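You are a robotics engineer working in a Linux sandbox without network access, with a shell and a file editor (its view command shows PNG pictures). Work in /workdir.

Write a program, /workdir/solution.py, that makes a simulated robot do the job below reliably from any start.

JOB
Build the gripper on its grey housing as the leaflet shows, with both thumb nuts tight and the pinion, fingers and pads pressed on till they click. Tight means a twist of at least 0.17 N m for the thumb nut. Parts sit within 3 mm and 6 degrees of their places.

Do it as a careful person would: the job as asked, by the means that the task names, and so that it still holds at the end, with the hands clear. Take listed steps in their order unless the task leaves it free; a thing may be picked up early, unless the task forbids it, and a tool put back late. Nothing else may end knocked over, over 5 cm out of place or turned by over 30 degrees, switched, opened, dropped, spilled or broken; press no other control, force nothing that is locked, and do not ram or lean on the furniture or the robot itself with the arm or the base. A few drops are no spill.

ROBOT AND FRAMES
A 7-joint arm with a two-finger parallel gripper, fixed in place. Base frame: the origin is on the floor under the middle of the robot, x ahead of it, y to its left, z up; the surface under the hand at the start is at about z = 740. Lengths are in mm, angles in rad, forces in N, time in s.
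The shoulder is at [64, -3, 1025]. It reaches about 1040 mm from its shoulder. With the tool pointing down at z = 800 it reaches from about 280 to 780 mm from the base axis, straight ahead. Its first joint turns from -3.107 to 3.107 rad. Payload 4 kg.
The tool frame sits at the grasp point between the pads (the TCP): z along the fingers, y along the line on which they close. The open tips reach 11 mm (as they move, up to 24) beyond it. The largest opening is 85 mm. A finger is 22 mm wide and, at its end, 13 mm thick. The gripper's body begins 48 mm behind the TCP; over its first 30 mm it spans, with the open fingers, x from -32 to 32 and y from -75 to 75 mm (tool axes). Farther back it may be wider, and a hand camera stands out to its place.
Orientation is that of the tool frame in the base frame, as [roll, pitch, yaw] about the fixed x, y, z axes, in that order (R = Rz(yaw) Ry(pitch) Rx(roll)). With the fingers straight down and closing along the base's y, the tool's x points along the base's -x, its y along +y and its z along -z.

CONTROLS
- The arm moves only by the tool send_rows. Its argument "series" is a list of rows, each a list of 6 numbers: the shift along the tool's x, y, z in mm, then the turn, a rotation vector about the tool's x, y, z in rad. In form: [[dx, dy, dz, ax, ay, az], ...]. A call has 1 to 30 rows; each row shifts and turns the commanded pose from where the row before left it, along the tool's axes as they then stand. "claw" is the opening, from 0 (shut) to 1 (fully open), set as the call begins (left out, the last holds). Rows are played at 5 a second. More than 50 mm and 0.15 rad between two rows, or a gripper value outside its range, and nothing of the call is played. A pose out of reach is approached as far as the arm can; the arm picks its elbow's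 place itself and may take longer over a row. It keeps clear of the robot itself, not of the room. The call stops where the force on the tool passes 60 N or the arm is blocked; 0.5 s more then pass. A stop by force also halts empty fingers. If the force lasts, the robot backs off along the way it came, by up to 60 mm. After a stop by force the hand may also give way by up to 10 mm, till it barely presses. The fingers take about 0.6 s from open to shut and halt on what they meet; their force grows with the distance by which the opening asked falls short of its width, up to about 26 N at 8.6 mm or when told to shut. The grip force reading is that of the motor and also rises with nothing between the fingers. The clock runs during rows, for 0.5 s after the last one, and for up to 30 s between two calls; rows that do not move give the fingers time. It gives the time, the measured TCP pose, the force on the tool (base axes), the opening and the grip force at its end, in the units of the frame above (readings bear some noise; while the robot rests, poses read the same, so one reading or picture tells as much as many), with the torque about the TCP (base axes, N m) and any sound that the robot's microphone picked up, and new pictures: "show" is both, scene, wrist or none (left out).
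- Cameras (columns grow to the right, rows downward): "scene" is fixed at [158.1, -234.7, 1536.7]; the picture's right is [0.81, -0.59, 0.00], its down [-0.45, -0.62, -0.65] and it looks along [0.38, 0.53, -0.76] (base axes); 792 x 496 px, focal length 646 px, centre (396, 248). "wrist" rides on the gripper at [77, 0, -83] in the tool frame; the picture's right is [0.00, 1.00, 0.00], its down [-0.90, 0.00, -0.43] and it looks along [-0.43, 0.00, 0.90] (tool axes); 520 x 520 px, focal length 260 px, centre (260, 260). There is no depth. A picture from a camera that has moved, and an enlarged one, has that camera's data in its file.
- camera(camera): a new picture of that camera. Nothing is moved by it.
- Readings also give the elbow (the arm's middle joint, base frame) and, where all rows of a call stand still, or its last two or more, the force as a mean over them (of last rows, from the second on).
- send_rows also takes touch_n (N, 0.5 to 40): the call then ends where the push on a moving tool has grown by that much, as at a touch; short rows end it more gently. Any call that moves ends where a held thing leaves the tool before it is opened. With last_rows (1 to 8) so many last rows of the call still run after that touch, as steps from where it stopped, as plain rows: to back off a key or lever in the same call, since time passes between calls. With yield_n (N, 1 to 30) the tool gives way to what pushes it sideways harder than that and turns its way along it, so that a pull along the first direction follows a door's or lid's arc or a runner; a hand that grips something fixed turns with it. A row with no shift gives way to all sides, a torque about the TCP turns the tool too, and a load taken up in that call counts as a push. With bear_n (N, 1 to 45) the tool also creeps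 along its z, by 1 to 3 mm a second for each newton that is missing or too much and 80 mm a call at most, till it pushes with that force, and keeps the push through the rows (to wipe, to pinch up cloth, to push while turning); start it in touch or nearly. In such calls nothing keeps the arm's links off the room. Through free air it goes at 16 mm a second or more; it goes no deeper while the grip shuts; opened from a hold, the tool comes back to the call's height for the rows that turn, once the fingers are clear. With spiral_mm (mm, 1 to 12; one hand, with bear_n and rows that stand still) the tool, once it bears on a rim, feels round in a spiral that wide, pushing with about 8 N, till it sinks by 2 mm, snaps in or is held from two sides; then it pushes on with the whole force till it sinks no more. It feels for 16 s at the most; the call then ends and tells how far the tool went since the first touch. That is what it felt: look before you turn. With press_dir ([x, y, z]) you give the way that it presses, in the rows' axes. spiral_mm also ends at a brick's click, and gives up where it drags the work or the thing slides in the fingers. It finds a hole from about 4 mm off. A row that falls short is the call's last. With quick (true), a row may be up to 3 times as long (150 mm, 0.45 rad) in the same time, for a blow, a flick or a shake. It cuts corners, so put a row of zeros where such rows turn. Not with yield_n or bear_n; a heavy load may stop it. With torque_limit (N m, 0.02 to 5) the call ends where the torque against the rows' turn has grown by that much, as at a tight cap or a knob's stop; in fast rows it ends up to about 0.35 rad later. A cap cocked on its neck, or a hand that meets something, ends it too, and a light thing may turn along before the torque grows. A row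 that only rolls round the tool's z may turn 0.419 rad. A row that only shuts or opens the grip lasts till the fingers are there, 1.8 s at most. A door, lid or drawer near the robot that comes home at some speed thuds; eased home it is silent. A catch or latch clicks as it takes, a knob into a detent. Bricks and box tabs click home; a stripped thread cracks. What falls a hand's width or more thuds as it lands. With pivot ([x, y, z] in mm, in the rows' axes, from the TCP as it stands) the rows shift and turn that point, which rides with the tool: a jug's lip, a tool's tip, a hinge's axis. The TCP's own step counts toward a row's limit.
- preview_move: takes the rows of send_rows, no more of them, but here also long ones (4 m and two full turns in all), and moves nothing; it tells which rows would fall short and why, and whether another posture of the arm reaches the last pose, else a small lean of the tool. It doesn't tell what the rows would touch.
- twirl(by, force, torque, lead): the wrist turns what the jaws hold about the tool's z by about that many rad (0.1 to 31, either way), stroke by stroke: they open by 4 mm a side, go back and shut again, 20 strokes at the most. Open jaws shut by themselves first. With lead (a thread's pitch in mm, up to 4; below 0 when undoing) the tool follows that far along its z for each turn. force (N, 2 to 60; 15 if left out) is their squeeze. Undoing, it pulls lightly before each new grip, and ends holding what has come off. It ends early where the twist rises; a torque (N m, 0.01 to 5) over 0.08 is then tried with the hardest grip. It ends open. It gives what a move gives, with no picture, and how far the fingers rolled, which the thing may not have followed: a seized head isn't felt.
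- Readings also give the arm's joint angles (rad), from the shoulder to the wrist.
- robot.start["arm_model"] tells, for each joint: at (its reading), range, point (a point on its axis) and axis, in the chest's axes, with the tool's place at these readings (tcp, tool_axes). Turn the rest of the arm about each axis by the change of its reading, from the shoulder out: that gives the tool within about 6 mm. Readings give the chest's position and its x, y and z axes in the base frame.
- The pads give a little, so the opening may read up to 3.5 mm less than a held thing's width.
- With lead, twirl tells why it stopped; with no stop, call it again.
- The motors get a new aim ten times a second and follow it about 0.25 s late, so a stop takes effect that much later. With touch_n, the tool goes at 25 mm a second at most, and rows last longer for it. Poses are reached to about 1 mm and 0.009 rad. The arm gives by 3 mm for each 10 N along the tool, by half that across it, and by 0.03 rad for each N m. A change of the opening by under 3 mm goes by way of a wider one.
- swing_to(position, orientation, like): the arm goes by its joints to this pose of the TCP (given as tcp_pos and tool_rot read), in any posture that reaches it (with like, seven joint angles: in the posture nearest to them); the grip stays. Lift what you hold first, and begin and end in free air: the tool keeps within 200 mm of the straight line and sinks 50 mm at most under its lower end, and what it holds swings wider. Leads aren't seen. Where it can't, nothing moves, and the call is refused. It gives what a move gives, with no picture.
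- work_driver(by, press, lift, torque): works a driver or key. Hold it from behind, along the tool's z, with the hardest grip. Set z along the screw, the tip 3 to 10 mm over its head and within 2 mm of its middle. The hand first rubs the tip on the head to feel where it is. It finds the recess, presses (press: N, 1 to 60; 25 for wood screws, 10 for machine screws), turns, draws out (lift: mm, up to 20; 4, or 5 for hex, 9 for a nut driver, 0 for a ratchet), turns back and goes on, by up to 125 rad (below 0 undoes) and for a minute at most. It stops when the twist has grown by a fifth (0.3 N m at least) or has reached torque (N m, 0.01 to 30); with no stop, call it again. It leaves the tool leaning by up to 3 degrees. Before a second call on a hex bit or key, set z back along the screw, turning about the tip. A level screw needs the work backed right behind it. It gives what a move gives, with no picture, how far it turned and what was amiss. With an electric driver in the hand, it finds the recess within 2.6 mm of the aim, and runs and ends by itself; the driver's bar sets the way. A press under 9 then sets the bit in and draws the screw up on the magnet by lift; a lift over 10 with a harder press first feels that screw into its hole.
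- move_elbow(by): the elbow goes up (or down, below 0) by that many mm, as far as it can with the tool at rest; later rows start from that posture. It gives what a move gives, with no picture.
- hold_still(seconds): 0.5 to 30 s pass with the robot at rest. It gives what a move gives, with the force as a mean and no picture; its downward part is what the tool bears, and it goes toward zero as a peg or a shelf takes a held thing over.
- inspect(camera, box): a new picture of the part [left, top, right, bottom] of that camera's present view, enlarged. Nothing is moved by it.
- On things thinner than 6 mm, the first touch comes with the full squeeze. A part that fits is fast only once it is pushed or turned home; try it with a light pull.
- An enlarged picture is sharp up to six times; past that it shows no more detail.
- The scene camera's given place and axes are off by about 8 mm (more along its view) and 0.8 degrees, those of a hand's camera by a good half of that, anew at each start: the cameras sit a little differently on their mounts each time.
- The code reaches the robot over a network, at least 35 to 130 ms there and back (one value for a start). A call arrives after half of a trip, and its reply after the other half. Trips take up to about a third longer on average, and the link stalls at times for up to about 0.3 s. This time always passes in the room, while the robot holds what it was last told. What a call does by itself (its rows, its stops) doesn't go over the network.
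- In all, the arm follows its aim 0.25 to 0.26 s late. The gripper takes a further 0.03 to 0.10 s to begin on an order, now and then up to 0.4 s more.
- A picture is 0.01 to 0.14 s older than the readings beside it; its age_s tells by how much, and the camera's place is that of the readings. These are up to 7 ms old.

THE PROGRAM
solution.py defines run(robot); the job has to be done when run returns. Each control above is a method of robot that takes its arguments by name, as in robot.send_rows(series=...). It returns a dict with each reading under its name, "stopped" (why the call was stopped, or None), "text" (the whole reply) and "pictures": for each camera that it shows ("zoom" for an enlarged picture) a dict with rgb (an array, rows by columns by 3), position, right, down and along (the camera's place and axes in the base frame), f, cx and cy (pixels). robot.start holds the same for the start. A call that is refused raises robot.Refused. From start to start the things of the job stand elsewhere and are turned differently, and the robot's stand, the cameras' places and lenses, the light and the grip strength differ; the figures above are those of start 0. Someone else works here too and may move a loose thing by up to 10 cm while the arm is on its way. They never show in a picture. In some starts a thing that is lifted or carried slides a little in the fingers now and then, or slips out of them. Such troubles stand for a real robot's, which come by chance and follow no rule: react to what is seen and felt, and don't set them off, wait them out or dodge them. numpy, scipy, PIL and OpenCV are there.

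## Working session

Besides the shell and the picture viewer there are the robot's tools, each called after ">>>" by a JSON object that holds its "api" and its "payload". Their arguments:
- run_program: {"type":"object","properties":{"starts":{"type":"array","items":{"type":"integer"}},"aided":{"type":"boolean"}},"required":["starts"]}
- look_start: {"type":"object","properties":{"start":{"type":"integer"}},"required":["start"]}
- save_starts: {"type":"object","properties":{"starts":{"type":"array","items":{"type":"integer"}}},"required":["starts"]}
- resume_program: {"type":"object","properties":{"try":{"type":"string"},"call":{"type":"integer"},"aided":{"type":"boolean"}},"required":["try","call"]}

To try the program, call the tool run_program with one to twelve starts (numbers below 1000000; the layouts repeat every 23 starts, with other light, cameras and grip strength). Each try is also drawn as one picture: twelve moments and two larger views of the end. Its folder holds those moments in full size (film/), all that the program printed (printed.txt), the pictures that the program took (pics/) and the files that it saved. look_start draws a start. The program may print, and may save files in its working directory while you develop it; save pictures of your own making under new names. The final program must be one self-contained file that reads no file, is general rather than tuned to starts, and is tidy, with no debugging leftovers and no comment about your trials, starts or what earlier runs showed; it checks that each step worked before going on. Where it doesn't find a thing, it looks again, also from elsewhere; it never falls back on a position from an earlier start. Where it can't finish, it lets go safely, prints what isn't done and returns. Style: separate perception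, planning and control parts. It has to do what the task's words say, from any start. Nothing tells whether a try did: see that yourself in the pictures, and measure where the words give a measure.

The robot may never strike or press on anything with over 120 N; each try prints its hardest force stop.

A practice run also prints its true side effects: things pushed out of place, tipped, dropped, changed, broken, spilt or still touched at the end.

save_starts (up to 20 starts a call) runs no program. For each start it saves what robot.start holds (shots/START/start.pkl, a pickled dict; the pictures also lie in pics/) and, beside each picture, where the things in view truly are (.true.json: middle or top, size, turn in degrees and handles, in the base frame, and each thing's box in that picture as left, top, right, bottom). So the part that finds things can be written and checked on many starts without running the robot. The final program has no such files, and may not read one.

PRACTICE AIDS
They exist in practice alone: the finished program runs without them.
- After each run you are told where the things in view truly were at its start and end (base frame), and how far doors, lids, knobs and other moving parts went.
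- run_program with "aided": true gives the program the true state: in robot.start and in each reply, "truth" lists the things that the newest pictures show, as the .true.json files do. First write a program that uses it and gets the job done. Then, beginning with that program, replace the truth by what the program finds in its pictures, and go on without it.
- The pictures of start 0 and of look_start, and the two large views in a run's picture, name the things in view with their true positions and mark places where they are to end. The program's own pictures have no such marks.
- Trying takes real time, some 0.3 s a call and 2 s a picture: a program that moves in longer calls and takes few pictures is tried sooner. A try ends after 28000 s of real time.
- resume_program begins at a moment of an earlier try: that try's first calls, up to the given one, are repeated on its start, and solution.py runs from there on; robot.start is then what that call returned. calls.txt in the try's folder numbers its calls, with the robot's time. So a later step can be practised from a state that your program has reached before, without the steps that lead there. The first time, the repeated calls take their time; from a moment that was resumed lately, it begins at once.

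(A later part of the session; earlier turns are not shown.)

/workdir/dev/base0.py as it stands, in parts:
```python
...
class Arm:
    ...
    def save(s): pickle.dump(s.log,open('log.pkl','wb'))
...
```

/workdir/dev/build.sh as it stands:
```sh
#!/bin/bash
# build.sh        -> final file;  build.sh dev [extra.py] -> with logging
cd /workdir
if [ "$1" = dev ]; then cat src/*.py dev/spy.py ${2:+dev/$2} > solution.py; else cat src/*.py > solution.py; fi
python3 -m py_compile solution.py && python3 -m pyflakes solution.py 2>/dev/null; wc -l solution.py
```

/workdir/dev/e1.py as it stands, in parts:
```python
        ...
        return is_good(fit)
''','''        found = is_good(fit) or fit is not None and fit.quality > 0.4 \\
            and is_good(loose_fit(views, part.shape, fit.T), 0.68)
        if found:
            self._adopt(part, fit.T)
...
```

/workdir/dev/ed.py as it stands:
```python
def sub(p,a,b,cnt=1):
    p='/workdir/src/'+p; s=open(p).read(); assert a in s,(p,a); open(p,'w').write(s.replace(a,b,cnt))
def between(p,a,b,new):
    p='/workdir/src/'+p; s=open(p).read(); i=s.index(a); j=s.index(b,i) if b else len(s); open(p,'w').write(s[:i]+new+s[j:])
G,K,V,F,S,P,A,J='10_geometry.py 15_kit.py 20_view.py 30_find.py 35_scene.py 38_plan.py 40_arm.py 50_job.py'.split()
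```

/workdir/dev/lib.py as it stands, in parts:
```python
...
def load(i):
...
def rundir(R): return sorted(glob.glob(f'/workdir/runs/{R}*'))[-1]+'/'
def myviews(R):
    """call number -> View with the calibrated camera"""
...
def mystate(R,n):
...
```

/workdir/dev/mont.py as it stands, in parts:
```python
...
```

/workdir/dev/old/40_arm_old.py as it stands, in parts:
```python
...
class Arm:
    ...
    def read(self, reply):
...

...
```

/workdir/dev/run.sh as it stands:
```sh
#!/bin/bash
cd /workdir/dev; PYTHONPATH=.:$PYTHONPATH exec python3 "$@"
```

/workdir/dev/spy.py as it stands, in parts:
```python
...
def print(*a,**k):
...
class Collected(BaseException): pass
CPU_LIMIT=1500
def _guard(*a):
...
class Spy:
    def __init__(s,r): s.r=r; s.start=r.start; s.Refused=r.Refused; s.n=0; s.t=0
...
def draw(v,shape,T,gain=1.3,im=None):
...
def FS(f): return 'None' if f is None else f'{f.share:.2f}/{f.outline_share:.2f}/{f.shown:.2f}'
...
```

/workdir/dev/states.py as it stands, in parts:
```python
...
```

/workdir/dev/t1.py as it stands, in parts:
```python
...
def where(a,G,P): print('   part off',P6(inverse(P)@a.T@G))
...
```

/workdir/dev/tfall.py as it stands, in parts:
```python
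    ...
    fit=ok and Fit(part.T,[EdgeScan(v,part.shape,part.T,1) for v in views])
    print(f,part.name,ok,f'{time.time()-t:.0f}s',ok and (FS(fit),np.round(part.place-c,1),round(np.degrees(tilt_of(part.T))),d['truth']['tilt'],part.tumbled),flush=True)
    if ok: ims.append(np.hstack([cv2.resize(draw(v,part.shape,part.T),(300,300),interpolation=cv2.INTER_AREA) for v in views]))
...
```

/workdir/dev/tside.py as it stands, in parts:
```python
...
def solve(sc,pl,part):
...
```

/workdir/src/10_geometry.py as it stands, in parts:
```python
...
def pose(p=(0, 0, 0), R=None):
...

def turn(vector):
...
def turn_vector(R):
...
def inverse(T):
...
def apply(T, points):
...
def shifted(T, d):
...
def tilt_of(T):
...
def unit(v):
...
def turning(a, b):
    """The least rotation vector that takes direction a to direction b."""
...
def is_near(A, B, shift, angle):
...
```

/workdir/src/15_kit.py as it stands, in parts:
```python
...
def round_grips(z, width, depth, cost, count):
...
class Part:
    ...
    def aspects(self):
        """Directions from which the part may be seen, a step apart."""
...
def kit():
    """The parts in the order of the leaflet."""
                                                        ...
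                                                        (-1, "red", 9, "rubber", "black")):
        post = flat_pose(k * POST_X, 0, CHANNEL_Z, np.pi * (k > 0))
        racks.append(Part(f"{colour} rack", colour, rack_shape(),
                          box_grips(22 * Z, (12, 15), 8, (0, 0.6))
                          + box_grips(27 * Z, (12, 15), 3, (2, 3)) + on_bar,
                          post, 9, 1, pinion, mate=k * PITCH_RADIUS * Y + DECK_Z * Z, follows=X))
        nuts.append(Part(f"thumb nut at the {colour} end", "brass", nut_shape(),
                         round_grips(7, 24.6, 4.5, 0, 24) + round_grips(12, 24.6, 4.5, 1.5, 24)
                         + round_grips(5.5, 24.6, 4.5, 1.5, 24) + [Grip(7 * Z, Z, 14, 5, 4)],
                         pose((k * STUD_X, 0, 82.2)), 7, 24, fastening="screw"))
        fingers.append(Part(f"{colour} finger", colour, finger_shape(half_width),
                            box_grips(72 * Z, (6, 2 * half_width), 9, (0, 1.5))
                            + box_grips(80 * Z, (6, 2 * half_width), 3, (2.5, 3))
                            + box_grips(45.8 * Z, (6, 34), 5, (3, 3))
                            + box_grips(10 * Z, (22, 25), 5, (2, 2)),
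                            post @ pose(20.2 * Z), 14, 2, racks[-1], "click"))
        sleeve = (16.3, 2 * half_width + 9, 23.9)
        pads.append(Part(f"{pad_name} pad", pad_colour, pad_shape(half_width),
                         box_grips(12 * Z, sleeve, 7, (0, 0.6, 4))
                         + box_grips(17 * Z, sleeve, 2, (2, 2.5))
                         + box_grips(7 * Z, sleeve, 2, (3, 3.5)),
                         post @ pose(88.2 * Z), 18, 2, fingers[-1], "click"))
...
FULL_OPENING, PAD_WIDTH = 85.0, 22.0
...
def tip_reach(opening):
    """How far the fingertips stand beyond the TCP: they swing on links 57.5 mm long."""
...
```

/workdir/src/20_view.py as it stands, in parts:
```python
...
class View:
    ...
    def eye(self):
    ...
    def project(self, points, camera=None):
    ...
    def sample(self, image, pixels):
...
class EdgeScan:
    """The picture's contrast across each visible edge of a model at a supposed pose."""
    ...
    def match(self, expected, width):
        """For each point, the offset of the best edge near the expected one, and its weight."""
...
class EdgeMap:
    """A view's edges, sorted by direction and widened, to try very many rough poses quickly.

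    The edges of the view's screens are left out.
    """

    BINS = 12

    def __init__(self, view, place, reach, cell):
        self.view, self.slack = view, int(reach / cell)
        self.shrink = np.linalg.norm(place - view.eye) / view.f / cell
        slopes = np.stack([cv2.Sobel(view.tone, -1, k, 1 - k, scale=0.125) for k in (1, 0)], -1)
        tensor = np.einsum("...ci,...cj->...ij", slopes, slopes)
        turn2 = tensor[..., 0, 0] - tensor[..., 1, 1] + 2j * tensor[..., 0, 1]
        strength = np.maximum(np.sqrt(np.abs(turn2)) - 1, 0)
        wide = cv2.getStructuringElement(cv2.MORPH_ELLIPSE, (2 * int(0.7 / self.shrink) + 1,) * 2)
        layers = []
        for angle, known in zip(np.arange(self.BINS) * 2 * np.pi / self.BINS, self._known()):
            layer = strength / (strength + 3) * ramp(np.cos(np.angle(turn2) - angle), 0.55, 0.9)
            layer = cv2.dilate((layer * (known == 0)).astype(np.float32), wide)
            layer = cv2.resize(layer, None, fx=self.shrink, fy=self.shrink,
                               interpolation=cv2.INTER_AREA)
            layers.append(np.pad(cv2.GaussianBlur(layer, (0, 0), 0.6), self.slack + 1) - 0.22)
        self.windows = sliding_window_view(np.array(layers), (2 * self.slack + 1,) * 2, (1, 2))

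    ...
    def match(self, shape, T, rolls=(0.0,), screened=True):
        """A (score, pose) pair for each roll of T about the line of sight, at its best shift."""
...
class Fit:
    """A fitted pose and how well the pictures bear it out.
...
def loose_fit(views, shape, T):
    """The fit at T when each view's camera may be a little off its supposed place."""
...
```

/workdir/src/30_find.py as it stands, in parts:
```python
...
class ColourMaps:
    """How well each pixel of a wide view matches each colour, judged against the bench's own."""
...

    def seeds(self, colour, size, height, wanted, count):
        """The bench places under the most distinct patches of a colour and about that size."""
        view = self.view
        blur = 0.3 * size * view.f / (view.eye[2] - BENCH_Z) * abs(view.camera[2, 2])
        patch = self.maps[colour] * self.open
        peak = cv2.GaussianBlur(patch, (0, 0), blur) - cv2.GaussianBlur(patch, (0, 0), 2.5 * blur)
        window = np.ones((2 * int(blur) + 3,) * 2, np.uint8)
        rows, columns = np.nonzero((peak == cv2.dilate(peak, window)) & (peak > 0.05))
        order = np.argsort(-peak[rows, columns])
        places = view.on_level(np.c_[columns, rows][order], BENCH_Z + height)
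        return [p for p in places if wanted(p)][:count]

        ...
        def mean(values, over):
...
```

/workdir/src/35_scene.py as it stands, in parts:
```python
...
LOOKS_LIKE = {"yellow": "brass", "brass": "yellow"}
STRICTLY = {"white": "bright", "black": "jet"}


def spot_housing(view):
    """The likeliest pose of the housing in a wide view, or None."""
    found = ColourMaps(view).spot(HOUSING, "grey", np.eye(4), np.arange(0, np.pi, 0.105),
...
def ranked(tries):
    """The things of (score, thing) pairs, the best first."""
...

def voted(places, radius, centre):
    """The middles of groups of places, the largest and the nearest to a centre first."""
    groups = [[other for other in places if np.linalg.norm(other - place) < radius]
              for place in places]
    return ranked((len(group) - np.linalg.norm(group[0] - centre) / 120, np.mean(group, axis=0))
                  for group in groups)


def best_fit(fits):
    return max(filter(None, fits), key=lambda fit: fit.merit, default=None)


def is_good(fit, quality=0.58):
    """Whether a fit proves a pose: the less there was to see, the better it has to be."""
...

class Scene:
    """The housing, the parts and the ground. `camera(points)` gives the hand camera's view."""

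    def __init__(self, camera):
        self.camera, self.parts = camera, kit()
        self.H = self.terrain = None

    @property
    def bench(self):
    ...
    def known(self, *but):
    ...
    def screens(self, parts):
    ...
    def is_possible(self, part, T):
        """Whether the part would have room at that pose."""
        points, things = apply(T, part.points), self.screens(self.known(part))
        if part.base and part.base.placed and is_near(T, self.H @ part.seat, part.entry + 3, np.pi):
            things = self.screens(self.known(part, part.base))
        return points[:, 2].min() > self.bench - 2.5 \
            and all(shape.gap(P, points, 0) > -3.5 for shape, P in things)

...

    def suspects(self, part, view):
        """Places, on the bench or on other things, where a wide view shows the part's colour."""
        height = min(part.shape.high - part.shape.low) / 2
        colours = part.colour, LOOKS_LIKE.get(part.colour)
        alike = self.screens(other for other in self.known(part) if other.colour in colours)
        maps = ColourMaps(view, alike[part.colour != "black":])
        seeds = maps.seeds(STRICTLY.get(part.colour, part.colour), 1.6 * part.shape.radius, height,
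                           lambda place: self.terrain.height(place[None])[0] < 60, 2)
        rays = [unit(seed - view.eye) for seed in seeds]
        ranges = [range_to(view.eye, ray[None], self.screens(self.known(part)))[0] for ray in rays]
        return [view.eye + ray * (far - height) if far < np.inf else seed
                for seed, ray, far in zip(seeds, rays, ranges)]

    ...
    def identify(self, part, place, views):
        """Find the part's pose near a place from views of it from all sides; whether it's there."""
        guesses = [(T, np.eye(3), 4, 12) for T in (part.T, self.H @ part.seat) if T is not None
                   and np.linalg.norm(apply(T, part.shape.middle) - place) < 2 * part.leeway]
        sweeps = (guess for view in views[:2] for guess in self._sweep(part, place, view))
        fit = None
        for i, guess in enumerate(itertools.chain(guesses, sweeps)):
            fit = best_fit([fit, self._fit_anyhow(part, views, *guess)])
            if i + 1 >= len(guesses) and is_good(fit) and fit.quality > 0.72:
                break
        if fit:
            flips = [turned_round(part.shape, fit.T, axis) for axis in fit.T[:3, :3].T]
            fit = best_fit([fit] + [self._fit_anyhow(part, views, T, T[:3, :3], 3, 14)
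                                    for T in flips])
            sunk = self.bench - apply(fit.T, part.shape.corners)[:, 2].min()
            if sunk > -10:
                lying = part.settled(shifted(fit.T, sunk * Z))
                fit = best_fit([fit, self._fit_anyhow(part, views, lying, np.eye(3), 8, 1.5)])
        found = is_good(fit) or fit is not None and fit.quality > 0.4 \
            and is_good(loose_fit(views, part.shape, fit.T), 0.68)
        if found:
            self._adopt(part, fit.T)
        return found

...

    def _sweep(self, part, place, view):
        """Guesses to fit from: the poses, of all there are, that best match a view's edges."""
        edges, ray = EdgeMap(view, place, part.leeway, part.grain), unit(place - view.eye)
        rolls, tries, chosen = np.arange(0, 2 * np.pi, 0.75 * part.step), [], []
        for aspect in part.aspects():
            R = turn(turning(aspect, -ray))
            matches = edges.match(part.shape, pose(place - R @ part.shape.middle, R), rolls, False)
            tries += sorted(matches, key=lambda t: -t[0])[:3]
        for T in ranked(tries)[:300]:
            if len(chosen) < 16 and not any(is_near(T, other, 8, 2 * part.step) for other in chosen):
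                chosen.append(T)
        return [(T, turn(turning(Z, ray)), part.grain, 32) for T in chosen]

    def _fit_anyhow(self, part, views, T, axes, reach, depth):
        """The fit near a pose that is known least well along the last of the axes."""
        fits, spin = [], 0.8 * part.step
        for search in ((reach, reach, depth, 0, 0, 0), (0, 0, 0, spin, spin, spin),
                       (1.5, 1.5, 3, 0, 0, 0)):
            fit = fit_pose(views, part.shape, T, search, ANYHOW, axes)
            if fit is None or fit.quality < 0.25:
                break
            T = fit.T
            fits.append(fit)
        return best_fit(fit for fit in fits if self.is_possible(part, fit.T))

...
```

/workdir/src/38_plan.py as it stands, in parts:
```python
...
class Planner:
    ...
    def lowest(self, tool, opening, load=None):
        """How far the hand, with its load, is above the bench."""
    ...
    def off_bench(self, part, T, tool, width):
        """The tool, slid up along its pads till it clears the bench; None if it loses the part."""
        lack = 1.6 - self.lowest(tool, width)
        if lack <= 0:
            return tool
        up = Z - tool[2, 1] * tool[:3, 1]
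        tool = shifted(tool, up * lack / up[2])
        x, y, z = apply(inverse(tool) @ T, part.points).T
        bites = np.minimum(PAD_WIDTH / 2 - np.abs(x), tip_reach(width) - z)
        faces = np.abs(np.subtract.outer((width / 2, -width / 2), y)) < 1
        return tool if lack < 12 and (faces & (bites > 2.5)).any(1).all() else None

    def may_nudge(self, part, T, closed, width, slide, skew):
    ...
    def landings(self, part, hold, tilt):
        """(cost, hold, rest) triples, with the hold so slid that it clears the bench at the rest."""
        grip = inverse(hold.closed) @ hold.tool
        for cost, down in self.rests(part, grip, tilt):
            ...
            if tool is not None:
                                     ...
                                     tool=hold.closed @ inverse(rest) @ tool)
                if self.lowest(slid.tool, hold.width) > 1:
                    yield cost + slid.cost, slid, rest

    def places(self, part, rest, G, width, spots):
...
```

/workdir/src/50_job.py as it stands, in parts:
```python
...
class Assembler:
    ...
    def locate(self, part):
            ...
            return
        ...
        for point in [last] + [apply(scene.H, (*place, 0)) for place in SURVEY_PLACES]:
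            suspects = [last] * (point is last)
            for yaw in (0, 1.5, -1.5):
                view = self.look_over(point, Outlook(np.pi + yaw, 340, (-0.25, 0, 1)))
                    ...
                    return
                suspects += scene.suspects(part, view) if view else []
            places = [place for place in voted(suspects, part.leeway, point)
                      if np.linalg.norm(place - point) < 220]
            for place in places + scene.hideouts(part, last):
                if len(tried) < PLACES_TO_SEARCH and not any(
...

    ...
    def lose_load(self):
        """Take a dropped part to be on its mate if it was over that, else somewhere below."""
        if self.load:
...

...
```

```bash
cd /workdir; cat > dev/e4.py <<'E'
from ed import *
sub(P,'''        x, y, z = apply(inverse(tool) @ T, part.points).T
        bites = np.minimum(PAD_WIDTH / 2 - np.abs(x), tip_reach(width) - z)
        faces = np.abs(np.subtract.outer((width / 2, -width / 2), y)) < 1
        return tool if lack < 12 and (faces & (bites > 2.5)).any(1).all() else None
''','''        return tool if lack < 12 and self.bite(part, inverse(tool) @ T, width) > 2.5 else None

    @staticmethod
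    def bite(part, G, width):
        """How far inside their edges both pads touch a part that is held at G."""
        x, y, z = apply(G, part.points).T
        inside = np.minimum(PAD_WIDTH / 2 - np.abs(x), tip_reach(width) - z)
        sides = [np.where(np.abs(side - width / 2) < 1, side, -np.inf) for side in (y, -y)]
        return min(inside[side >= side.max() - 0.15].max() for side in sides)
''')
sub(P,'''                if self.lowest(slid.tool, hold.width) > 1:
                    yield cost + slid.cost, slid, rest
''','''                bite = 5 if hold.rough else self.bite(part, inverse(tool) @ rest, hold.width)
                if self.lowest(slid.tool, hold.width) > 1:
                    yield cost + slid.cost + 2 * max(0.0, 5 - bite), slid, rest
''')
sub(K,"round_grips(5.5, 24.6, 4.5, 1.5, 24)","round_grips(8, 24.6, 8, 0.5, 24)")
# room for a part
sub(S,'''        points, things = apply(T, part.points), self.screens(self.known(part))
''','''        points = apply(T, np.vstack([part.points, [solid.middle for solid in part.shape.solids]]))
        things = self.screens(self.known(part))
''')
# falling
sub(S,'''    def suspects(self, part, view):
        """Places, on the bench or on other things, where a wide view shows the part's colour."""''','''    def fallen(self, part, T):
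        """The pose in which a part that falls straight down from T first meets something."""
        while self.is_possible(part, shifted(T, -4 * Z)):
            T = shifted(T, -Z)
        return T

    def suspects(self, part, view):
        """Sightings of the part's colour in a wide view, on the bench or on other things."""''')
sub(S,'''        return [view.eye + ray * (far - height) if far < np.inf else seed
''','''        return [Sighting(view.eye + ray * (far - height) if far < np.inf else seed, ray)
''')
between(S,"def voted(","def best_fit(",'''def crossings(sightings, radius):
    """(votes, place) pairs: where the rays meet, of lists of sightings from several views."""
    for place, _ in itertools.chain(*sightings):
        def miss(other):
            return np.linalg.norm(np.cross(other.place - place, other.ray))

        nearest = [min(seen, key=miss) for seen in sightings if seen]
        group = [other for other in nearest if miss(other) < radius]
        weights = [np.eye(3) - 0.99 * np.outer(ray, ray) for _, ray in group]
        pull = sum(weight @ other.place for weight, other in zip(weights, group))
        yield len(group), np.linalg.solve(sum(weights), pull)


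''')
sub(S,'''STRICTLY = {"white": "bright", "black": "jet"}
''','''STRICTLY = {"white": "bright", "black": "jet"}

# A line of sight, and a guess at the place on it of what was seen.
Sighting = namedtuple("Sighting", "place ray")
''')
sub(J,'''            suspects = [last] * (point is last)
''','''            sightings = []
''')
sub(J,'''                suspects += scene.suspects(part, view) if view else []
            places = [place for place in voted(suspects, part.leeway, point)
                      if np.linalg.norm(place - point) < 220]
''','''                sightings.append(scene.suspects(part, view) if view else [])
            votes = [(1, last), *crossings(sightings, part.leeway)]
            places = ranked((count - np.linalg.norm(place - point) / 120, place)
                            for count, place in votes if np.linalg.norm(place - point) < 220)
''')
sub(J,'''            part.T = seat if np.hypot(*(part.T - seat)[:2, 3]) < 8 \\
                else shifted(part.T, Z * (self.scene.bench - part.T[2, 3]))
''','''            over_seat = np.hypot(*(part.T - seat)[:2, 3]) < 4
            part.T = seat if over_seat else self.scene.fallen(part, part.T)
''')
sub(J,"""Take a dropped part to be on its mate if it was over that, else somewhere below.""","""Take a dropped part to be on its mate if it was over that, else straight below.""")
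# colour-gated sweep
sub(V,'''    The edges of the view's screens are left out.
''','''    The edges of the view's screens are left out, and the others count by the picture `weight`.
''')
sub(V,"def __init__(self, view, place, reach, cell):","def __init__(self, view, place, reach, cell, weight=1.0):")
sub(V,"cv2.dilate((layer * (known == 0)).astype(np.float32), wide)","cv2.dilate((layer * weight * (known == 0)).astype(np.float32), wide)")
sub(S,'''        edges, ray = EdgeMap(view, place, part.leeway, part.grain), unit(place - view.eye)
''','''        weight = 1.0 if part.colour in STRICTLY else 0.3 + 0.7 * ColourMaps(view).near(part.colour)
        edges, ray = EdgeMap(view, place, part.leeway, part.grain, weight), unit(place - view.eye)
''')
sub(F,'''    def seeds(self''','''    def near(self, colour):
        """How much of a colour each pixel has close by."""
        return cv2.dilate(cv2.blur(self.maps[colour], (5, 5)), np.ones((25, 25), np.uint8))

    def seeds(self''')
E
dev/run.sh e4.py; sed -i 's/print(f.  suspects {part.name}.,np.round(r).tolist())/print(f"  suspects {part.name}",[np.round(x.place).tolist() for x in r])/' dev/spy.py; grep -n suspects dev/spy.py
cat > dev/tid.py <<'E'
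# tid.py RUN [dNNN ...]: run identify again on the saved views
from lib import *
R=sys.argv[1]; D=rundir(R); V=myviews(R); L=open(D+'log.txt').read().split('\n'); call=0; state=None
names=[p.name for p in kit()]
for i,l in enumerate(L):
    m=re.match(r'    #(\d+)',l)
    if m: call=int(m[1])
    m=re.match(r'== .*\(call (\d+)',l)
    if m: state=int(m[1])
    m=re.match(r'  identify (.*) (True|False) at (\[.*?\]) views=(\d) n=\d+ (\d+)s (\S+).* (d\d+)_',l)
    if not m or (len(sys.argv)>2 and m[7] not in sys.argv[2:]) or (len(sys.argv)==2 and m[2]=='False'): continue
    sc,pl,st=mystate(R,state); part=sc.parts[names.index(m[1])]; place=np.array(eval(m[3])); part.T=None; part.tumbled=True
    vs=[V[k] for k in sorted(V) if k<=call+1][-int(m[4]):]
    for v in vs: v.screens=v.screens[:1]+sc.screens(sc.known(part))
    t=time.time(); ok=sc.identify(part,place,vs)
    tr=re.findall(r'\(\[([^\]]*)\], \S+, (\d+)',L[i+1]); 
    print(R,m[7],m[1][:12],m[2],m[6],m[5]+'s','->',ok,f'{time.time()-t:.0f}s',ok and (FS(Fit(part.T,[EdgeScan(v,part.shape,part.T,1) for v in vs])),round(np.degrees(tilt_of(part.T))),tr and min((round(float(np.linalg.norm(np.array(eval(c))-part.place)),1),int(a)) for c,a in tr)),flush=True)
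E
(dev/run.sh tid.py 032_start10 d033 d025; dev/run.sh tid.py 030_start9 d026; dev/run.sh tid.py 032_start8 d066 d052 d071 d090) & dev/run.sh tid.py 032_start4 d031 d042 d061 d072; wait
```

```text
65:hook(Scene,'suspects',lambda s,r,fits,t,part,view:print(f"  suspects {part.name}",[np.round(x.place).tolist() for x in r]))
032_start10 d025 blue rack True 0.74/0.79/0.86 33s -> True 33s ('0.65/0.72/0.84', 0, (0.9, 0))
032_start4 d031 blue rack True 0.69/0.70/0.96 67s -> True 71s ('0.69/0.70/0.96', 24, (0.6, 24))
032_start10 d033 red rack False 0.38/0.43/0.43 65s -> False 74s False
032_start4 d042 red rack True 0.67/0.77/0.95 73s -> True 69s ('0.67/0.77/0.95', 40, (0.6, 41))
032_start4 d061 thumb nut at True 0.96/0.99/0.89 10s -> True 11s ('0.95/0.99/0.89', 90, (1.1, 90))
030_start9 d026 blue rack False 0.59/0.56/0.89 64s -> True 62s ('0.44/0.44/0.89', 0, (0.8, 0))
032_start4 d072 blue finger False 0.34/0.32/0.36 31s -> False 28s False
032_start8 d052 thumb nut at False 0.65/0.26/0.72 40s -> False 37s False
032_start8 d066 blue finger False 0.26/0.28/0.53 31s -> False 27s False
032_start8 d071 blue finger True 0.89/0.93/0.99 12s -> True 12s ('0.89/0.93/0.99', 97, (1.4, 97))
032_start8 d090 red finger True 0.82/0.92/0.89 16s -> True 15s ('0.81/0.92/0.89', 93, (1.8, 93))
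```

```bash
cd /workdir; cat > dev/t10.py <<'E'
from lib import *
R='032_start10'; D=rundir(R); V=myviews(R); L=open(D+'log.txt').read().split('\n')
i=[k for k,l in enumerate(L) if 'd033_' in l][0]; call=int(re.match(r'    #(\d+)',L[i-1])[1]); state=[int(re.search(r'call (\d+)',l)[1]) for l in L[:i] if l.startswith('== ')][-1]
sc,pl,st=mystate(R,state); part=sc.parts[3]; part.T=None; place=np.array([527,241,802.]); c=np.array([517,231,801.5])
vs=[V[k] for k in sorted(V) if k<=call+1][-4:]
for v in vs: v.screens=v.screens[:1]+sc.screens(sc.known(part))
if __name__=='__main__':
    cm=[ColourMaps(v) for v in vs]; best=[]
    for yaw in np.radians(np.arange(0,360,10)):
      for roll in np.radians(np.arange(0,360,10)):
        Rm=turn(Z*yaw)@turn(Y*np.pi/2)@turn(Z*roll); T=pose(c-Rm@part.shape.middle,Rm); s=0
        for v,m in zip(vs,cm):
            px=v.project(apply(T,part.points[::7])); s+=v.sample(m.maps['red'],px[None]).mean()
        best.append((s,T))
    for s,T in sorted(best,key=lambda t:-t[0])[:4]:
        f=sc._fit_anyhow(part,vs,T,np.eye(3),3,4); print(round(s,2),FS(f),f and (round(f.merit),np.round(apply(f.T,part.shape.middle),1),f.T[:3,:3].round(2).tolist()))
        if f and f.quality>.6: np.save('/workdir/dev/T10.npy',f.T)
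E
dev/run.sh t10.py
```

```text
3.55 0.72/0.81/0.89 (1386, array([517. , 230.9, 802.3]), [[-0.61, 0.72, 0.32], [-0.21, 0.24, -0.95], [-0.76, -0.65, 0.0]])
3.47 0.71/0.82/0.89 (1381, array([517. , 230.9, 802.3]), [[-0.61, 0.72, 0.32], [-0.21, 0.24, -0.95], [-0.76, -0.65, 0.0]])
3.35 0.72/0.81/0.90 (1402, array([516.9, 230.9, 802.3]), [[-0.61, 0.72, 0.32], [-0.21, 0.24, -0.95], [-0.76, -0.65, 0.0]])
3.14 None None
```

```bash
cd /workdir; cat > dev/t11.py <<'E'
from t10 import *
Tt=np.load('/workdir/dev/T10.npy'); print(part.step,part.grain,part.leeway,len(list(part.aspects())))
ims=[]
for v in vs:
  for w in (1.0,0.3+0.7*ColourMaps(v).near('red')):
    e=EdgeMap(v,place,part.leeway,part.grain,w); ray=unit(place-v.eye)
    s=e.match(part.shape,shifted(Tt,place-apply(Tt,part.shape.middle)),(0,),False)[0][0]
    t=time.time(); tries=[]
    for aspect in part.aspects():
        Rm=turn(turning(aspect,-ray)); tries+=sorted(e.match(part.shape,pose(place-Rm@part.shape.middle,Rm),np.arange(0,2*np.pi,.75*part.step),False),key=lambda t:-t[0])[:3]
    tries.sort(key=lambda t:-t[0]); r=[(i,round(s_),round(float(np.linalg.norm(turn_vector(inverse(T)@Tt))),2)) for i,(s_,T) in enumerate(tries) if np.linalg.norm(turn_vector(inverse(T)@Tt))<.35][:3]
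    print('true',round(s),'top',[round(t[0]) for t in tries[:3]],round(tries[30][0]),r,f'{time.time()-t:.0f}s',len(EdgeScan(v,part.shape,Tt,0,False).points),len(EdgeScan(v,part.shape,tries[0][1],0,False).points))
  ims.append(draw(v,part.shape,Tt))
cv2.imwrite('/workdir/pics/a.png',np.hstack(ims)[...,::-1])
E
dev/run.sh t11.py
```

```text
0.1818181818181818 2.53740814270086 55.822979139418926 388
true 131 top [209, 206, 200] 170 [(86, 156, 0.3), (90, 154, 0.33), (275, 134, 0.05)] 14s 323 772
true 131 top [152, 149, 144] 121 [(3, 143, 0.33), (9, 137, 0.3), (12, 133, 0.05)] 15s 323 605
true 82 top [173, 168, 167] 149 [(435, 112, 0.18), (520, 107, 0.34), (719, 94, 0.16)] 19s 184 713
true 82 top [118, 112, 102] 82 [(3, 98, 0.18), (42, 77, 0.25), (47, 76, 0.1)] 21s 184 574
true 182 top [176, 176, 173] 152 [(7, 161, 0.19), (14, 157, 0.08), (30, 152, 0.22)] 18s 442 725
true 181 top [158, 155, 152] 123 [(0, 158, 0.19), (1, 155, 0.08), (3, 148, 0.22)] 18s 442 494
true 216 top [206, 205, 201] 172 [(0, 206, 0.3), (1, 205, 0.27), (2, 201, 0.04)] 18s 530 578
true 216 top [204, 201, 200] 156 [(0, 204, 0.27), (1, 201, 0.04), (2, 200, 0.3)] 19s 530 555
```

```bash
cd /workdir; cat > dev/e5.py <<'E'
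from ed import *
sub(S,'''        sweeps = (guess for view in views[:2] for guess in self._sweep(part, place, view))
        fit = None
        for i, guess in enumerate(itertools.chain(guesses, sweeps)):
''','''        fit = None
        for i, guess in enumerate(itertools.chain(guesses, self._sweep(part, place, views))):
''')
between(S,"    def _sweep(","    def _fit_anyhow(",'''    @staticmethod
    def _sweep(part, place, views):
        """Guesses to fit from: the poses, of all there are, that best match the views' edges."""
        weights = [1.0 if part.colour in STRICTLY else 0.3 + 0.7 * ColourMaps(view).near(part.colour)
                   for view in views]
        maps = [EdgeMap(view, place, part.leeway, part.grain, weight)
                for view, weight in zip(views, weights)]
        rolls = np.arange(0, 2 * np.pi, 0.75 * part.step)

        def match(edges, R, rolls=(0.0,)):
            return edges.match(part.shape, pose(place - R @ part.shape.middle, R), rolls, False)

        for edges in maps[::-1]:
            ray, tries, chosen = unit(place - edges.view.eye), [], []
            for aspect in part.aspects():
                matches = match(edges, turn(turning(aspect, -ray)), rolls)
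                tries += sorted(matches, key=lambda t: -t[0])[:3]
            for T in ranked((sum(match(other, T[:3, :3])[0][0] for other in maps), T)
                            for T in ranked(tries)[:150]):
                if len(chosen) < 8 and not any(is_near(T, other, 8, 1.3 * part.step)
                                               for other in chosen):
                    chosen.append(T)
                    yield T, turn(turning(Z, ray)), part.grain, 32

''')
E
dev/run.sh e5.py; (dev/run.sh tid.py 032_start10 d033 d025; dev/run.sh tid.py 030_start9 d026; dev/run.sh tid.py 032_start8 d066 d052 d071 d090 d058; dev/run.sh tid.py 030_start7) & (dev/run.sh tid.py 032_start4 d031 d042 d061 d072;  dev/run.sh tid.py 032_start12 d037 d040 d053 d063 d072 d077; dev/run.sh tid.py 029_start5); wait
```

```text
032_start10 d025 blue rack True 0.74/0.79/0.86 33s -> True 40s ('0.65/0.72/0.84', 0, (0.9, 0))
032_start10 d033 red rack False 0.38/0.43/0.43 65s -> True 36s ('0.72/0.81/0.89', 90, (1.3, 90))
032_start4 d031 blue rack True 0.69/0.70/0.96 67s -> True 163s ('0.69/0.70/0.96', 25, (0.4, 24))
032_start4 d042 red rack True 0.67/0.77/0.95 73s -> True 36s ('0.67/0.77/0.95', 40, (0.6, 41))
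032_start4 d061 thumb nut at True 0.96/0.99/0.89 10s -> True 13s ('0.96/0.99/0.88', 90, (1.1, 90))
030_start9 d026 blue rack False 0.59/0.56/0.89 64s -> True 154s ('0.43/0.43/0.89', 0, (0.8, 0))
032_start4 d072 blue finger False 0.34/0.32/0.36 31s -> False 66s False
032_start8 d052 thumb nut at False 0.65/0.26/0.72 40s -> False 41s False
032_start8 d058 thumb nut at True 0.92/0.92/1.00 5s -> True 5s ('0.91/0.93/1.00', 1, (1.3, 0))
032_start8 d066 blue finger False 0.26/0.28/0.53 31s -> True 26s ('0.73/0.78/0.91', 0, (0.7, 0))
032_start8 d071 blue finger True 0.89/0.93/0.99 12s -> True 16s ('0.89/0.93/0.99', 97, (1.4, 97))
032_start8 d090 red finger True 0.82/0.92/0.89 16s -> True 16s ('0.81/0.92/0.89', 93, (1.8, 93))
030_start7 d035 cover True 0.79/0.77/0.93 9s -> True 6s ('0.79/0.77/0.93', 1, (0.8, 0))
030_start7 d040 thumb nut at True 0.87/0.88/1.00 4s -> True 3s ('0.86/0.88/1.00', 2, (0.3, 0))
030_start7 d045 thumb nut at True 0.86/0.92/1.00 5s -> True 3s ('0.85/0.92/1.00', 4, (0.2, 0))
030_start7 d065 sensor pad True 0.87/0.90/0.94 31s -> True 7s ('0.86/0.90/0.94', 0, (0.5, 0))
030_start7 d070 rubber pad True 0.89/0.94/1.00 10s -> True 6s ('0.75/0.81/1.00', 0, (0.6, 0))
032_start12 d037 blue rack True 0.68/0.76/0.90 59s -> True 99s ('0.51/0.55/0.90', 0, (0.9, 0))
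032_start12 d040 blue rack True 0.71/0.73/0.86 72s -> True 98s ('0.71/0.73/0.86', 10, (0.8, 10))
032_start12 d053 red rack True 0.76/0.82/0.88 31s -> True 22s ('0.76/0.82/0.88', 91, (0.8, 90))
032_start12 d063 cover True 0.91/0.88/0.87 14s -> True 14s ('0.91/0.88/0.87', 6, (1.3, 7))
032_start12 d072 thumb nut at True 0.87/0.88/0.99 5s -> True 5s ('0.86/0.88/0.99', 178, (1.1, 180))
032_start12 d077 thumb nut at True 0.91/0.91/0.94 9s -> True 5s ('0.91/0.91/0.95', 89, (1.2, 90))
029_start5 d039 cover True 0.77/0.75/0.92 9s -> True 6s ('0.77/0.75/0.92', 0, (0.9, 0))
029_start5 d047 thumb nut at True 0.93/0.93/0.99 4s -> True 6s ('0.93/0.92/0.99', 179, (0.7, 180))
029_start5 d072 sensor pad True 0.91/0.96/1.00 6s -> True 3s ('0.91/0.96/1.00', 0, (0.6, 0))
```

```bash
cd /workdir; cat > dev/e6.py <<'E'
from ed import *
sub(S,'''            if i + 1 >= len(guesses) and is_good(fit) and fit.quality > 0.72:
''','''            if i + 1 >= len(guesses) and is_borne_out(fit, views, part.shape, 0.76):
''')
sub(S,'''        found = is_good(fit) or fit is not None and fit.quality > 0.4 \\
            and is_good(loose_fit(views, part.shape, fit.T), 0.68)
''','''        found = is_good(fit) or is_borne_out(fit, views, part.shape, 0.68)
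''')
sub(S,'''class Scene:''','''def is_borne_out(fit, views, shape, quality):
    """Whether a fit to several views is that good once their small disagreements are left out."""
    return fit is not None and fit.quality > 0.4 and is_good(loose_fit(views, shape, fit.T), quality)


class Scene:''')
E
dev/run.sh e6.py; (dev/run.sh tplan.py $(seq 0 22) > /tmp/tplan.txt 2>&1) & (dev/run.sh tid.py 032_start4 d031; dev/run.sh tid.py 030_start9 d026; dev/run.sh tside.py 1 5 7 1 9 0 2 4 | cut -c1-200); wait; cut -c1-260 /tmp/tplan.txt
```

```text
032_start4 d031 blue rack True 0.69/0.70/0.96 67s -> True 35s ('0.69/0.69/0.96', 25, (0.7, 24))
030_start9 d026 blue rack False 0.59/0.56/0.89 64s -> True 38s ('0.43/0.43/0.89', 0, (0.8, 0))
10 thumb nut  [-0.99 -0.13 -0.  ] r=669 gapH=151 OK [w24.6 c0.5 7>40 let43 ->0 5s]
10 thumb nut  [-0.  0.  1.] r=422 gapH=21 OK [w24.6 c2.8 34>56 let90 ->90 20s] [w24.6 c0.7 7>40 let43 ->0 9s]
11 blue finge [-0.99  0.    0.12] r=673 gapH=27 OK [w58.408589139207535 c9.5 0>0 let97 ->97 30s] [w25 c4.5 45>52 let0 ->0 4s]
11 blue finge [ 0.  -1.  -0.1] r=431 gapH=70 OK [w6 c1.2 34>34 let84 ->84 5s] [w6 c1.2 34>50 let0 ->0 4s]
11 blue finge [ 0.   1.  -0.1] r=641 gapH=31 OK [w6 c1.2 34>50 let0 ->0 4s]
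11 blue finge [0.99 0.   0.12] r=708 gapH=64 OK [w25 c2.0 0>0 let97 ->97 3s] [w25 c4.5 45>52 let0 ->0 3s]
2 pinion [-1. -0. -0.] r=688 gapH=138 OK [w32 c3.8 14>47 let29 ->0 16s]
2 pinion [-0.81 -0.    0.59] r=564 gapH=13 OK [w32 c3.9 24>59 let43 ->0 15s]
2 pinion [ 0. -0.  1.] r=650 gapH=132 OK [w32 c4.3 34>56 let90 ->90 23s] [w32 c3.1 0>47 let43 ->0 15s]
16 sensor pad [-1.  0.  0.] r=602 gapH=38 OK [w31 c3.5 34>56 let0 ->0 3s]
16 sensor pad [ 0. -1.  0.] r=455 gapH=81 OK [w16.3 c0.9 24>52 let14 ->0 3s]
16 sensor pad [0. 0. 1.] r=720 gapH=83 OK [w16.3 c1.0 24>52 let104 ->90 3s] [w16.3 c0.3 7>54 let29 ->0 3s]
16 sensor pad [0. 1. 0.] r=650 gapH=31 OK [w16.3 c2.1 7>54 let29 ->0 2s]
16 sensor pad [1. 0. 0.] r=471 gapH=43 OK [w23.9 c4.4 0>0 let90 ->90 3s] [w31 c3.4 34>56 let0 ->0 3s]
22 servo [-1.  0. -0.] r=492 gapH=58 OK [w19.8 c0.0 0>0 let90 ->90 2s] [w19.8 c0.9 24>52 let14 ->0 3s]
22 servo [-0.43  0.    0.9 ] r=394 gapH=137 OK [w19.8 c0.6 7>57 let90 ->90 4s] [w19.8 c1.2 34>56 let0 ->0 2s]
22 servo [ 0. -1.  0.] r=440 gapH=52 OK [w39.8 c1.0 0>0 let90 ->90 3s] [w39.8 c3.0 34>56 let0 ->0 2s]
22 servo [-0.  1. -0.] r=467 gapH=155 OK [w39.8 c2.4 34>56 let0 ->0 4s]
22 servo [1. 0. 0.] r=449 gapH=102 OK [w19.8 c0.0 0>0 let90 ->90 3s] [w19.8 c0.9 24>52 let14 ->0 2s]
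6 blue rack [ 0. -1.  0.] r=441 gapH=90 LOOP [w9.8 c6.0 0>0 let90 ->90 3s] [w9.8 c6.0 0>0 let90 ->90 3s] [w9.8 c6.0 0>0 let90 ->90 3s] [w9.8 c6.0 0>0 let90 ->90 3s] [w9.8 c6.0 0>0 let90 ->90 3s] [w9.8
6 blue rack [ 0.   -0.76  0.65] r=544 gapH=108 LOOP [w12 c3.5 24>17 let90 ->90 2s] [w9.8 c6.1 0>0 let90 ->90 2s] [w9.8 c6.0 0>0 let90 ->90 2s] [w9.8 c6.0 0>0 let90 ->90 2s] [w9.8 c6.0 0>0 let90 ->90 2
6 blue rack [0.24 0.97 0.  ] r=652 gapH=111 LOOP [w9.8 c6.2 0>0 let90 ->90 4s] [w9.8 c6.0 0>0 let90 ->90 3s] [w9.8 c6.0 0>0 let90 ->90 3s] [w9.8 c6.0 0>0 let90 ->90 3s] [w9.8 c6.0 0>0 let90 ->90 3s] [
0 18s [pinion r=740 tilt7 w32 o46 c3.9 9s]
1 24s early[servo r=582 tilt14 w39.8 o54 c1.9 3s] early[cover r=669 tilt14 w19.5 o26 c5.9 9s] pinion 16/2.4 e6 [blue fing r=739 tilt7 w34 o48 c3.2 2s] [sensor pa r=762 tilt14 w31 o45 c1.1 2s]
2 9s 
3 10s [red finge r=792 tilt24 w6 o20 c0.9 3s]
4 13s [servo r=736 tilt14 w19.8 o34 c0.6 3s] [rubber pa r=728 tilt14 w27 o41 c1.1 3s]
5 17s [pinion r=777 tilt14 w32 o46 c4.4 9s]
6 58s early<rubber pa blocked (None)>[servo r=551 tilt0 w19.8 o34 c0.1 3s] [pinion r=841 tilt24 w32 o46 c5.1 17s] [rubber pa r=514 tilt14 w27 o36 c2.5 5s]
7 15s early[rubber pa r=568 tilt14 w16.3 o30 c2.4 4s] [red finge r=852 tilt34 w6 o20 c1.2 3s]
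8 20s early[cover r=578 tilt0 w19.5 o26 c5.1 12s]
9 20s [cover r=775 tilt24 w19.5 o49 c7.7 nudge12/-0.00 10s] [blue fing r=713 tilt7 w34 o48 c3.2 3s]
10 15s early[cover r=607 tilt0 w58 o64 c1.9 4s]
11 22s early[thumb nut r=546 tilt7 w24.6 o39 c3.0 esc6 8s] [blue rack r=762 tilt7 w12 o26 c0.2 2s] cover 58/0.0 e14 [rubber pa r=757 tilt7 w16.3 o30 c0.2 2s]
12 23s early[servo r=446 tilt0 w39.8 o54 c1.0 4s] early[thumb nut r=570 tilt14 w24.6 o39 c2.6 8s] [blue rack r=702 tilt7 w15 o29 c2.1 2s] blue fing 6/5.3 e6 [rubber pa r=829 tilt24 w16.3 o30 c0.9 2s]
13 9s cover 58/0.1 e14 [thumb nut r=248 tilt7 w24.6 o39 c0.3 3s] [red finge r=801 tilt56 w6 o20 c2.1 2s]
14 18s [pinion r=781 tilt14 w32 o46 c4.4 8s] [red finge r=712 tilt7 w6 o20 c0.2 2s]
15 8s [red rack r=712 tilt7 w15 o29 c2.1 3s]
16 10s [servo r=750 tilt7 w39.8 o54 c1.2 2s] cover 58/1.3 e40
17 9s 
18 15s early[thumb nut r=571 tilt14 w24.6 o39 c0.8 5s] [servo r=740 tilt7 w39.8 o54 c1.3 2s] cover 58/3.9 e0
19 17s early[rubber pa r=525 tilt14 w27 o46 c4.0 nudge0/-0.25 7s] [red rack r=745 tilt56 w15 o29 c4.1 2s] cover 58/2.6 e25 [red finge r=782 tilt24 w6 o20 c0.9 2s]
20 10s [servo r=768 tilt14 w39.8 o54 c1.5 1s] [red rack r=824 tilt24 w12 o26 c0.8 2s] cover 58/4.7 e14 sensor pa 16/5.9 e0
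21 15s early[cover r=680 tilt0 w19.5 o26 c4.9 5s] [blue fing r=755 tilt24 w6 o20 c1.0 2s]
22 17s early[red finge r=727 tilt7 w6 o20 c0.3 2s] [cover r=844 tilt45 w19.5 o37 c8.4 nudge6/-0.00 9s] [sensor pa r=726 tilt7 w16.3 o30 c0.3 2s]
```

```bash
cd /workdir; cat > dev/e7.py <<'E'
from ed import *
sub(P,'''        sides = [np.where(np.abs(side - width / 2) < 1, side, -np.inf) for side in (y, -y)]
        return min(inside[side >= side.max() - 0.15].max() for side in sides)
''','''        sides = [side * (np.abs(side - width / 2) < 1) * (inside > -0.7) for side in (y, -y)]
        return min(inside[side > max(side.max() - 0.15, 0)].max(initial=0) for side in sides)
''')
E
dev/run.sh e7.py; (dev/run.sh tside.py 1 2 1 4| cut -c1-200) & (dev/run.sh tplan.py 0 5 6 14; dev/run.sh tside.py 2 2 5 7 | cut -c1-200); wait
```

```text
0 17s [pinion r=740 tilt7 w16.1 o30 c1.7 7s]
5 16s [pinion r=777 tilt14 w16.1 o30 c2.8 9s]
6 40s early<rubber pa blocked (None)>[servo r=551 tilt0 w19.8 o34 c0.1 3s] [pinion r=841 tilt24 w16.1 o30 c4.2 8s] [rubber pa r=514 tilt14 w27 o36 c2.5 4s]
14 20s [pinion r=781 tilt14 w16.1 o30 c2.8 9s] [red finge r=712 tilt7 w6 o20 c0.2 3s]
10 blue rack [ 0. -1.  0.] r=622 gapH=110 OK [w12 c1.2 34>56 let0 ->0 3s]
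10 blue rack [ 0.   -0.76  0.65] r=469 gapH=30 OK [w12 c0.0 0>41 let90 ->90 4s] [w12 c1.2 34>56 let0 ->0 4s]
10 blue rack [0.24 0.97 0.  ] r=570 gapH=103 OK [w12 c5.3 16>54 let29 ->0 4s]
11 pinion [-1. -0. -0.] r=524 gapH=54 OK [w18.1 c4.0 0>0 let90 ->90 19s] [w32 c3.7 7>54 let29 ->0 17s]
11 pinion [-0.81 -0.    0.59] r=635 gapH=72 OK [w32 c3.0 0>36 let90 ->90 13s] [w32 c3.1 0>47 let43 ->0 17s]
11 pinion [ 0. -0.  1.] r=612 gapH=80 OK [w32 c4.2 34>56 let90 ->90 25s] [w32 c3.1 0>47 let43 ->0 19s]
19 blue rack [ 0. -1.  0.] r=611 gapH=54 OK [w12 c0.3 7>54 let29 ->0 5s]
19 blue rack [ 0.   -0.76  0.65] r=417 gapH=118 OK [w12 c1.9 45>57 let29 ->0 3s]
19 blue rack [0.24 0.97 0.  ] r=541 gapH=36 OK [w12 c5.3 16>54 let29 ->0 4s]
6 thumb nut  [-0.99 -0.13 -0.  ] r=629 gapH=13 OK [w24.6 c5.1 15>47 let43 ->0 71s]
6 thumb nut  [-0.  0.  1.] r=700 gapH=96 OK [w24.6 c4.3 34>56 let90 ->90 13s] [w24.6 c0.7 7>40 let43 ->0 7s]
0 blue finge [-0.99  0.    0.12] r=691 gapH=42 OK [w25 c2.2 7>7 let97 ->97 3s] [w34 c6.2 45>52 let0 ->0 3s]
0 blue finge [ 0.  -1.  -0.1] r=713 gapH=93 OK [w6 c3.8 34>50 let0 ->0 4s]
0 blue finge [ 0.   1.  -0.1] r=681 gapH=23 OK [w22 c2.1 0>0 let84 ->84 6s] [w6 c1.2 34>50 let0 ->0 4s]
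0 blue finge [0.99 0.   0.12] r=656 gapH=10 OK [w25 c2.0 0>0 let97 ->97 4s] [w34 c6.2 45>52 let0 ->0 3s]
```

```bash
cd /workdir; sed -i 's/box_grips(45.8 \* Z, (6, 34), 5, (3, 3))/box_grips(45.8 * Z, (6, 34), 8, (3, 3))/' src/15_kit.py; sed -i 's/^CPU_LIMIT=1500/CPU_LIMIT=700/' dev/spy.py; dev/build.sh dev drops.py
```

```text
2525 solution.py
```

>>> {"api": "run_program", "payload": {"starts": [4,10,12], "aided": true}}

```text
start 4: the program ran to its end; ended at 1965 s after 625 calls; force stops 0; side effects: none; picture: runs/033_start4/film.png
truly, at the start (base frame, mm): servo middle [640.0, 454.0, 764.0], turned 146.0 degrees; slotted cover middle [646.0, 253.0, 744.0], turned 104.0 degrees; toothed rack middle [476.0, 179.0, 757.0], turned -30.0 degrees; toothed rack middle [695.0, -214.0, 757.0], turned -53.0 degrees; pinion middle [498.0, 330.0, 749.0], turned 2.0 degrees; gripper finger middle [456.0, 276.0, 783.0], turned 28.0 degrees; rubber pad middle [758.0, 209.0, 752.0], turned 179.0 degrees; thumb nut middle [402.0, 74.0, 747.0], turned 111.0 degrees; gripper finger middle [724.0, -4.0, 783.0], turned 166.0 degrees; sensor pad middle [456.0, -3.0, 752.0], turned 13.0 degrees; thumb nut middle [554.0, -48.0, 747.0], turned 166.0 degrees
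truly, at the end (base frame, mm): slotted cover middle [572.0, 121.0, 819.0], turned -90.0 degrees; toothed rack middle [562.0, 120.0, 821.0], turned -90.0 degrees; toothed rack middle [583.0, 119.0, 821.0], turned 90.0 degrees; pinion middle [572.0, 120.0, 816.0], turned -12.0 degrees; gripper finger middle [456.0, 276.0, 783.0], turned 28.0 degrees; rubber pad middle [758.0, 209.0, 752.0], turned 179.0 degrees; thumb nut middle [572.0, 200.0, 830.0], turned -90.0 degrees; gripper finger middle [547.0, -126.0, 748.0], turned -125.0 degrees; sensor pad middle [456.0, -3.0, 752.0], turned 13.0 degrees; thumb nut middle [572.0, 40.0, 830.0], turned 56.0 degrees
Stopped: the hand could not be got clear.
Not done: blue finger, red finger, sensor pad, rubber pad
cpu 484

start 10: the program ran to its end; ended at 1207 s after 408 calls; force stops 0; side effects: none; picture: runs/033_start10/film.png
truly, at the start (base frame, mm): servo middle [518.0, 65.0, 764.0], turned 68.0 degrees; slotted cover middle [628.0, 217.0, 744.0], turned -89.0 degrees; toothed rack middle [473.0, 388.0, 757.0], turned 105.0 degrees; toothed rack middle [417.0, 239.0, 757.0], turned 130.0 degrees; pinion middle [522.0, 486.0, 749.0], turned 21.0 degrees; gripper finger middle [592.0, 412.0, 783.0], turned 65.0 degrees; rubber pad middle [654.0, 370.0, 752.0], turned -174.0 degrees; thumb nut middle [383.0, 107.0, 747.0], turned 156.0 degrees; gripper finger middle [322.0, 70.0, 783.0], turned -38.0 degrees; sensor pad middle [700.0, 240.0, 752.0], turned -14.0 degrees; thumb nut middle [470.0, -34.0, 747.0], turned -138.0 degrees
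truly, at the end (base frame, mm): servo middle [522.0, 230.0, 790.0], turned -89.0 degrees; slotted cover middle [404.0, 207.0, 744.0], turned -68.0 degrees; toothed rack middle [511.0, 221.0, 821.0], turned -90.0 degrees; toothed rack middle [533.0, 221.0, 821.0], turned 90.0 degrees; pinion middle [522.0, 220.0, 816.0], turned -38.0 degrees; gripper finger middle [592.0, 412.0, 783.0], turned 65.0 degrees; rubber pad middle [654.0, 370.0, 752.0], turned -174.0 degrees; thumb nut middle [383.0, 107.0, 747.0], turned 156.0 degrees; gripper finger middle [322.0, 70.0, 783.0], turned -38.0 degrees; sensor pad middle [700.0, 240.0, 752.0], turned -14.0 degrees; thumb nut middle [470.0, -34.0, 747.0], turned -138.0 degrees
Stopped: CPU GUARD
Not done: cover, thumb nut at the blue end, thumb nut at the red end, blue finger, red finger, sensor pad, rubber pad
cpu 703

start 12: the program ran to its end; ended at 2195 s after 777 calls; force stops 0; side effects: none; picture: runs/033_start12/film.png
truly, at the start (base frame, mm): servo middle [378.0, -314.0, 764.0], turned -125.0 degrees; slotted cover middle [542.0, -462.0, 744.0], turned 21.0 degrees; toothed rack middle [710.0, -290.0, 757.0], turned 57.0 degrees; toothed rack middle [407.0, -610.0, 757.0], turned 156.0 degrees; pinion middle [753.0, -78.0, 749.0], turned -132.0 degrees; gripper finger middle [421.0, -370.0, 783.0], turned -177.0 degrees; rubber pad middle [868.0, -185.0, 752.0], turned 95.0 degrees; thumb nut middle [596.0, -196.0, 747.0], turned -95.0 degrees; gripper finger middle [610.0, -274.0, 783.0], turned -4.0 degrees; sensor pad middle [367.0, -510.0, 752.0], turned -158.0 degrees; thumb nut middle [293.0, -197.0, 747.0], turned -151.0 degrees
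truly, at the end (base frame, mm): servo middle [532.0, -277.0, 790.0], turned -134.0 degrees; slotted cover middle [526.0, -284.0, 819.0], turned 45.0 degrees; toothed rack middle [517.0, -277.0, 821.0], turned -135.0 degrees; toothed rack middle [533.0, -292.0, 821.0], turned 45.0 degrees; pinion middle [525.0, -284.0, 816.0], turned -159.0 degrees; gripper finger middle [551.0, -258.0, 867.0], turned -135.0 degrees; rubber pad middle [551.0, -258.0, 904.0], turned -135.0 degrees; thumb nut middle [468.0, -341.0, 830.0], turned -141.0 degrees; gripper finger middle [498.0, -311.0, 867.0], turned 45.0 degrees; sensor pad middle [498.0, -311.0, 904.0], turned -135.0 degrees; thumb nut middle [581.0, -227.0, 830.0], turned -31.0 degrees; leaflet middle [755.0, -530.0, 873.0], turned -134.0 degrees
The gripper is built.
cpu 343
```

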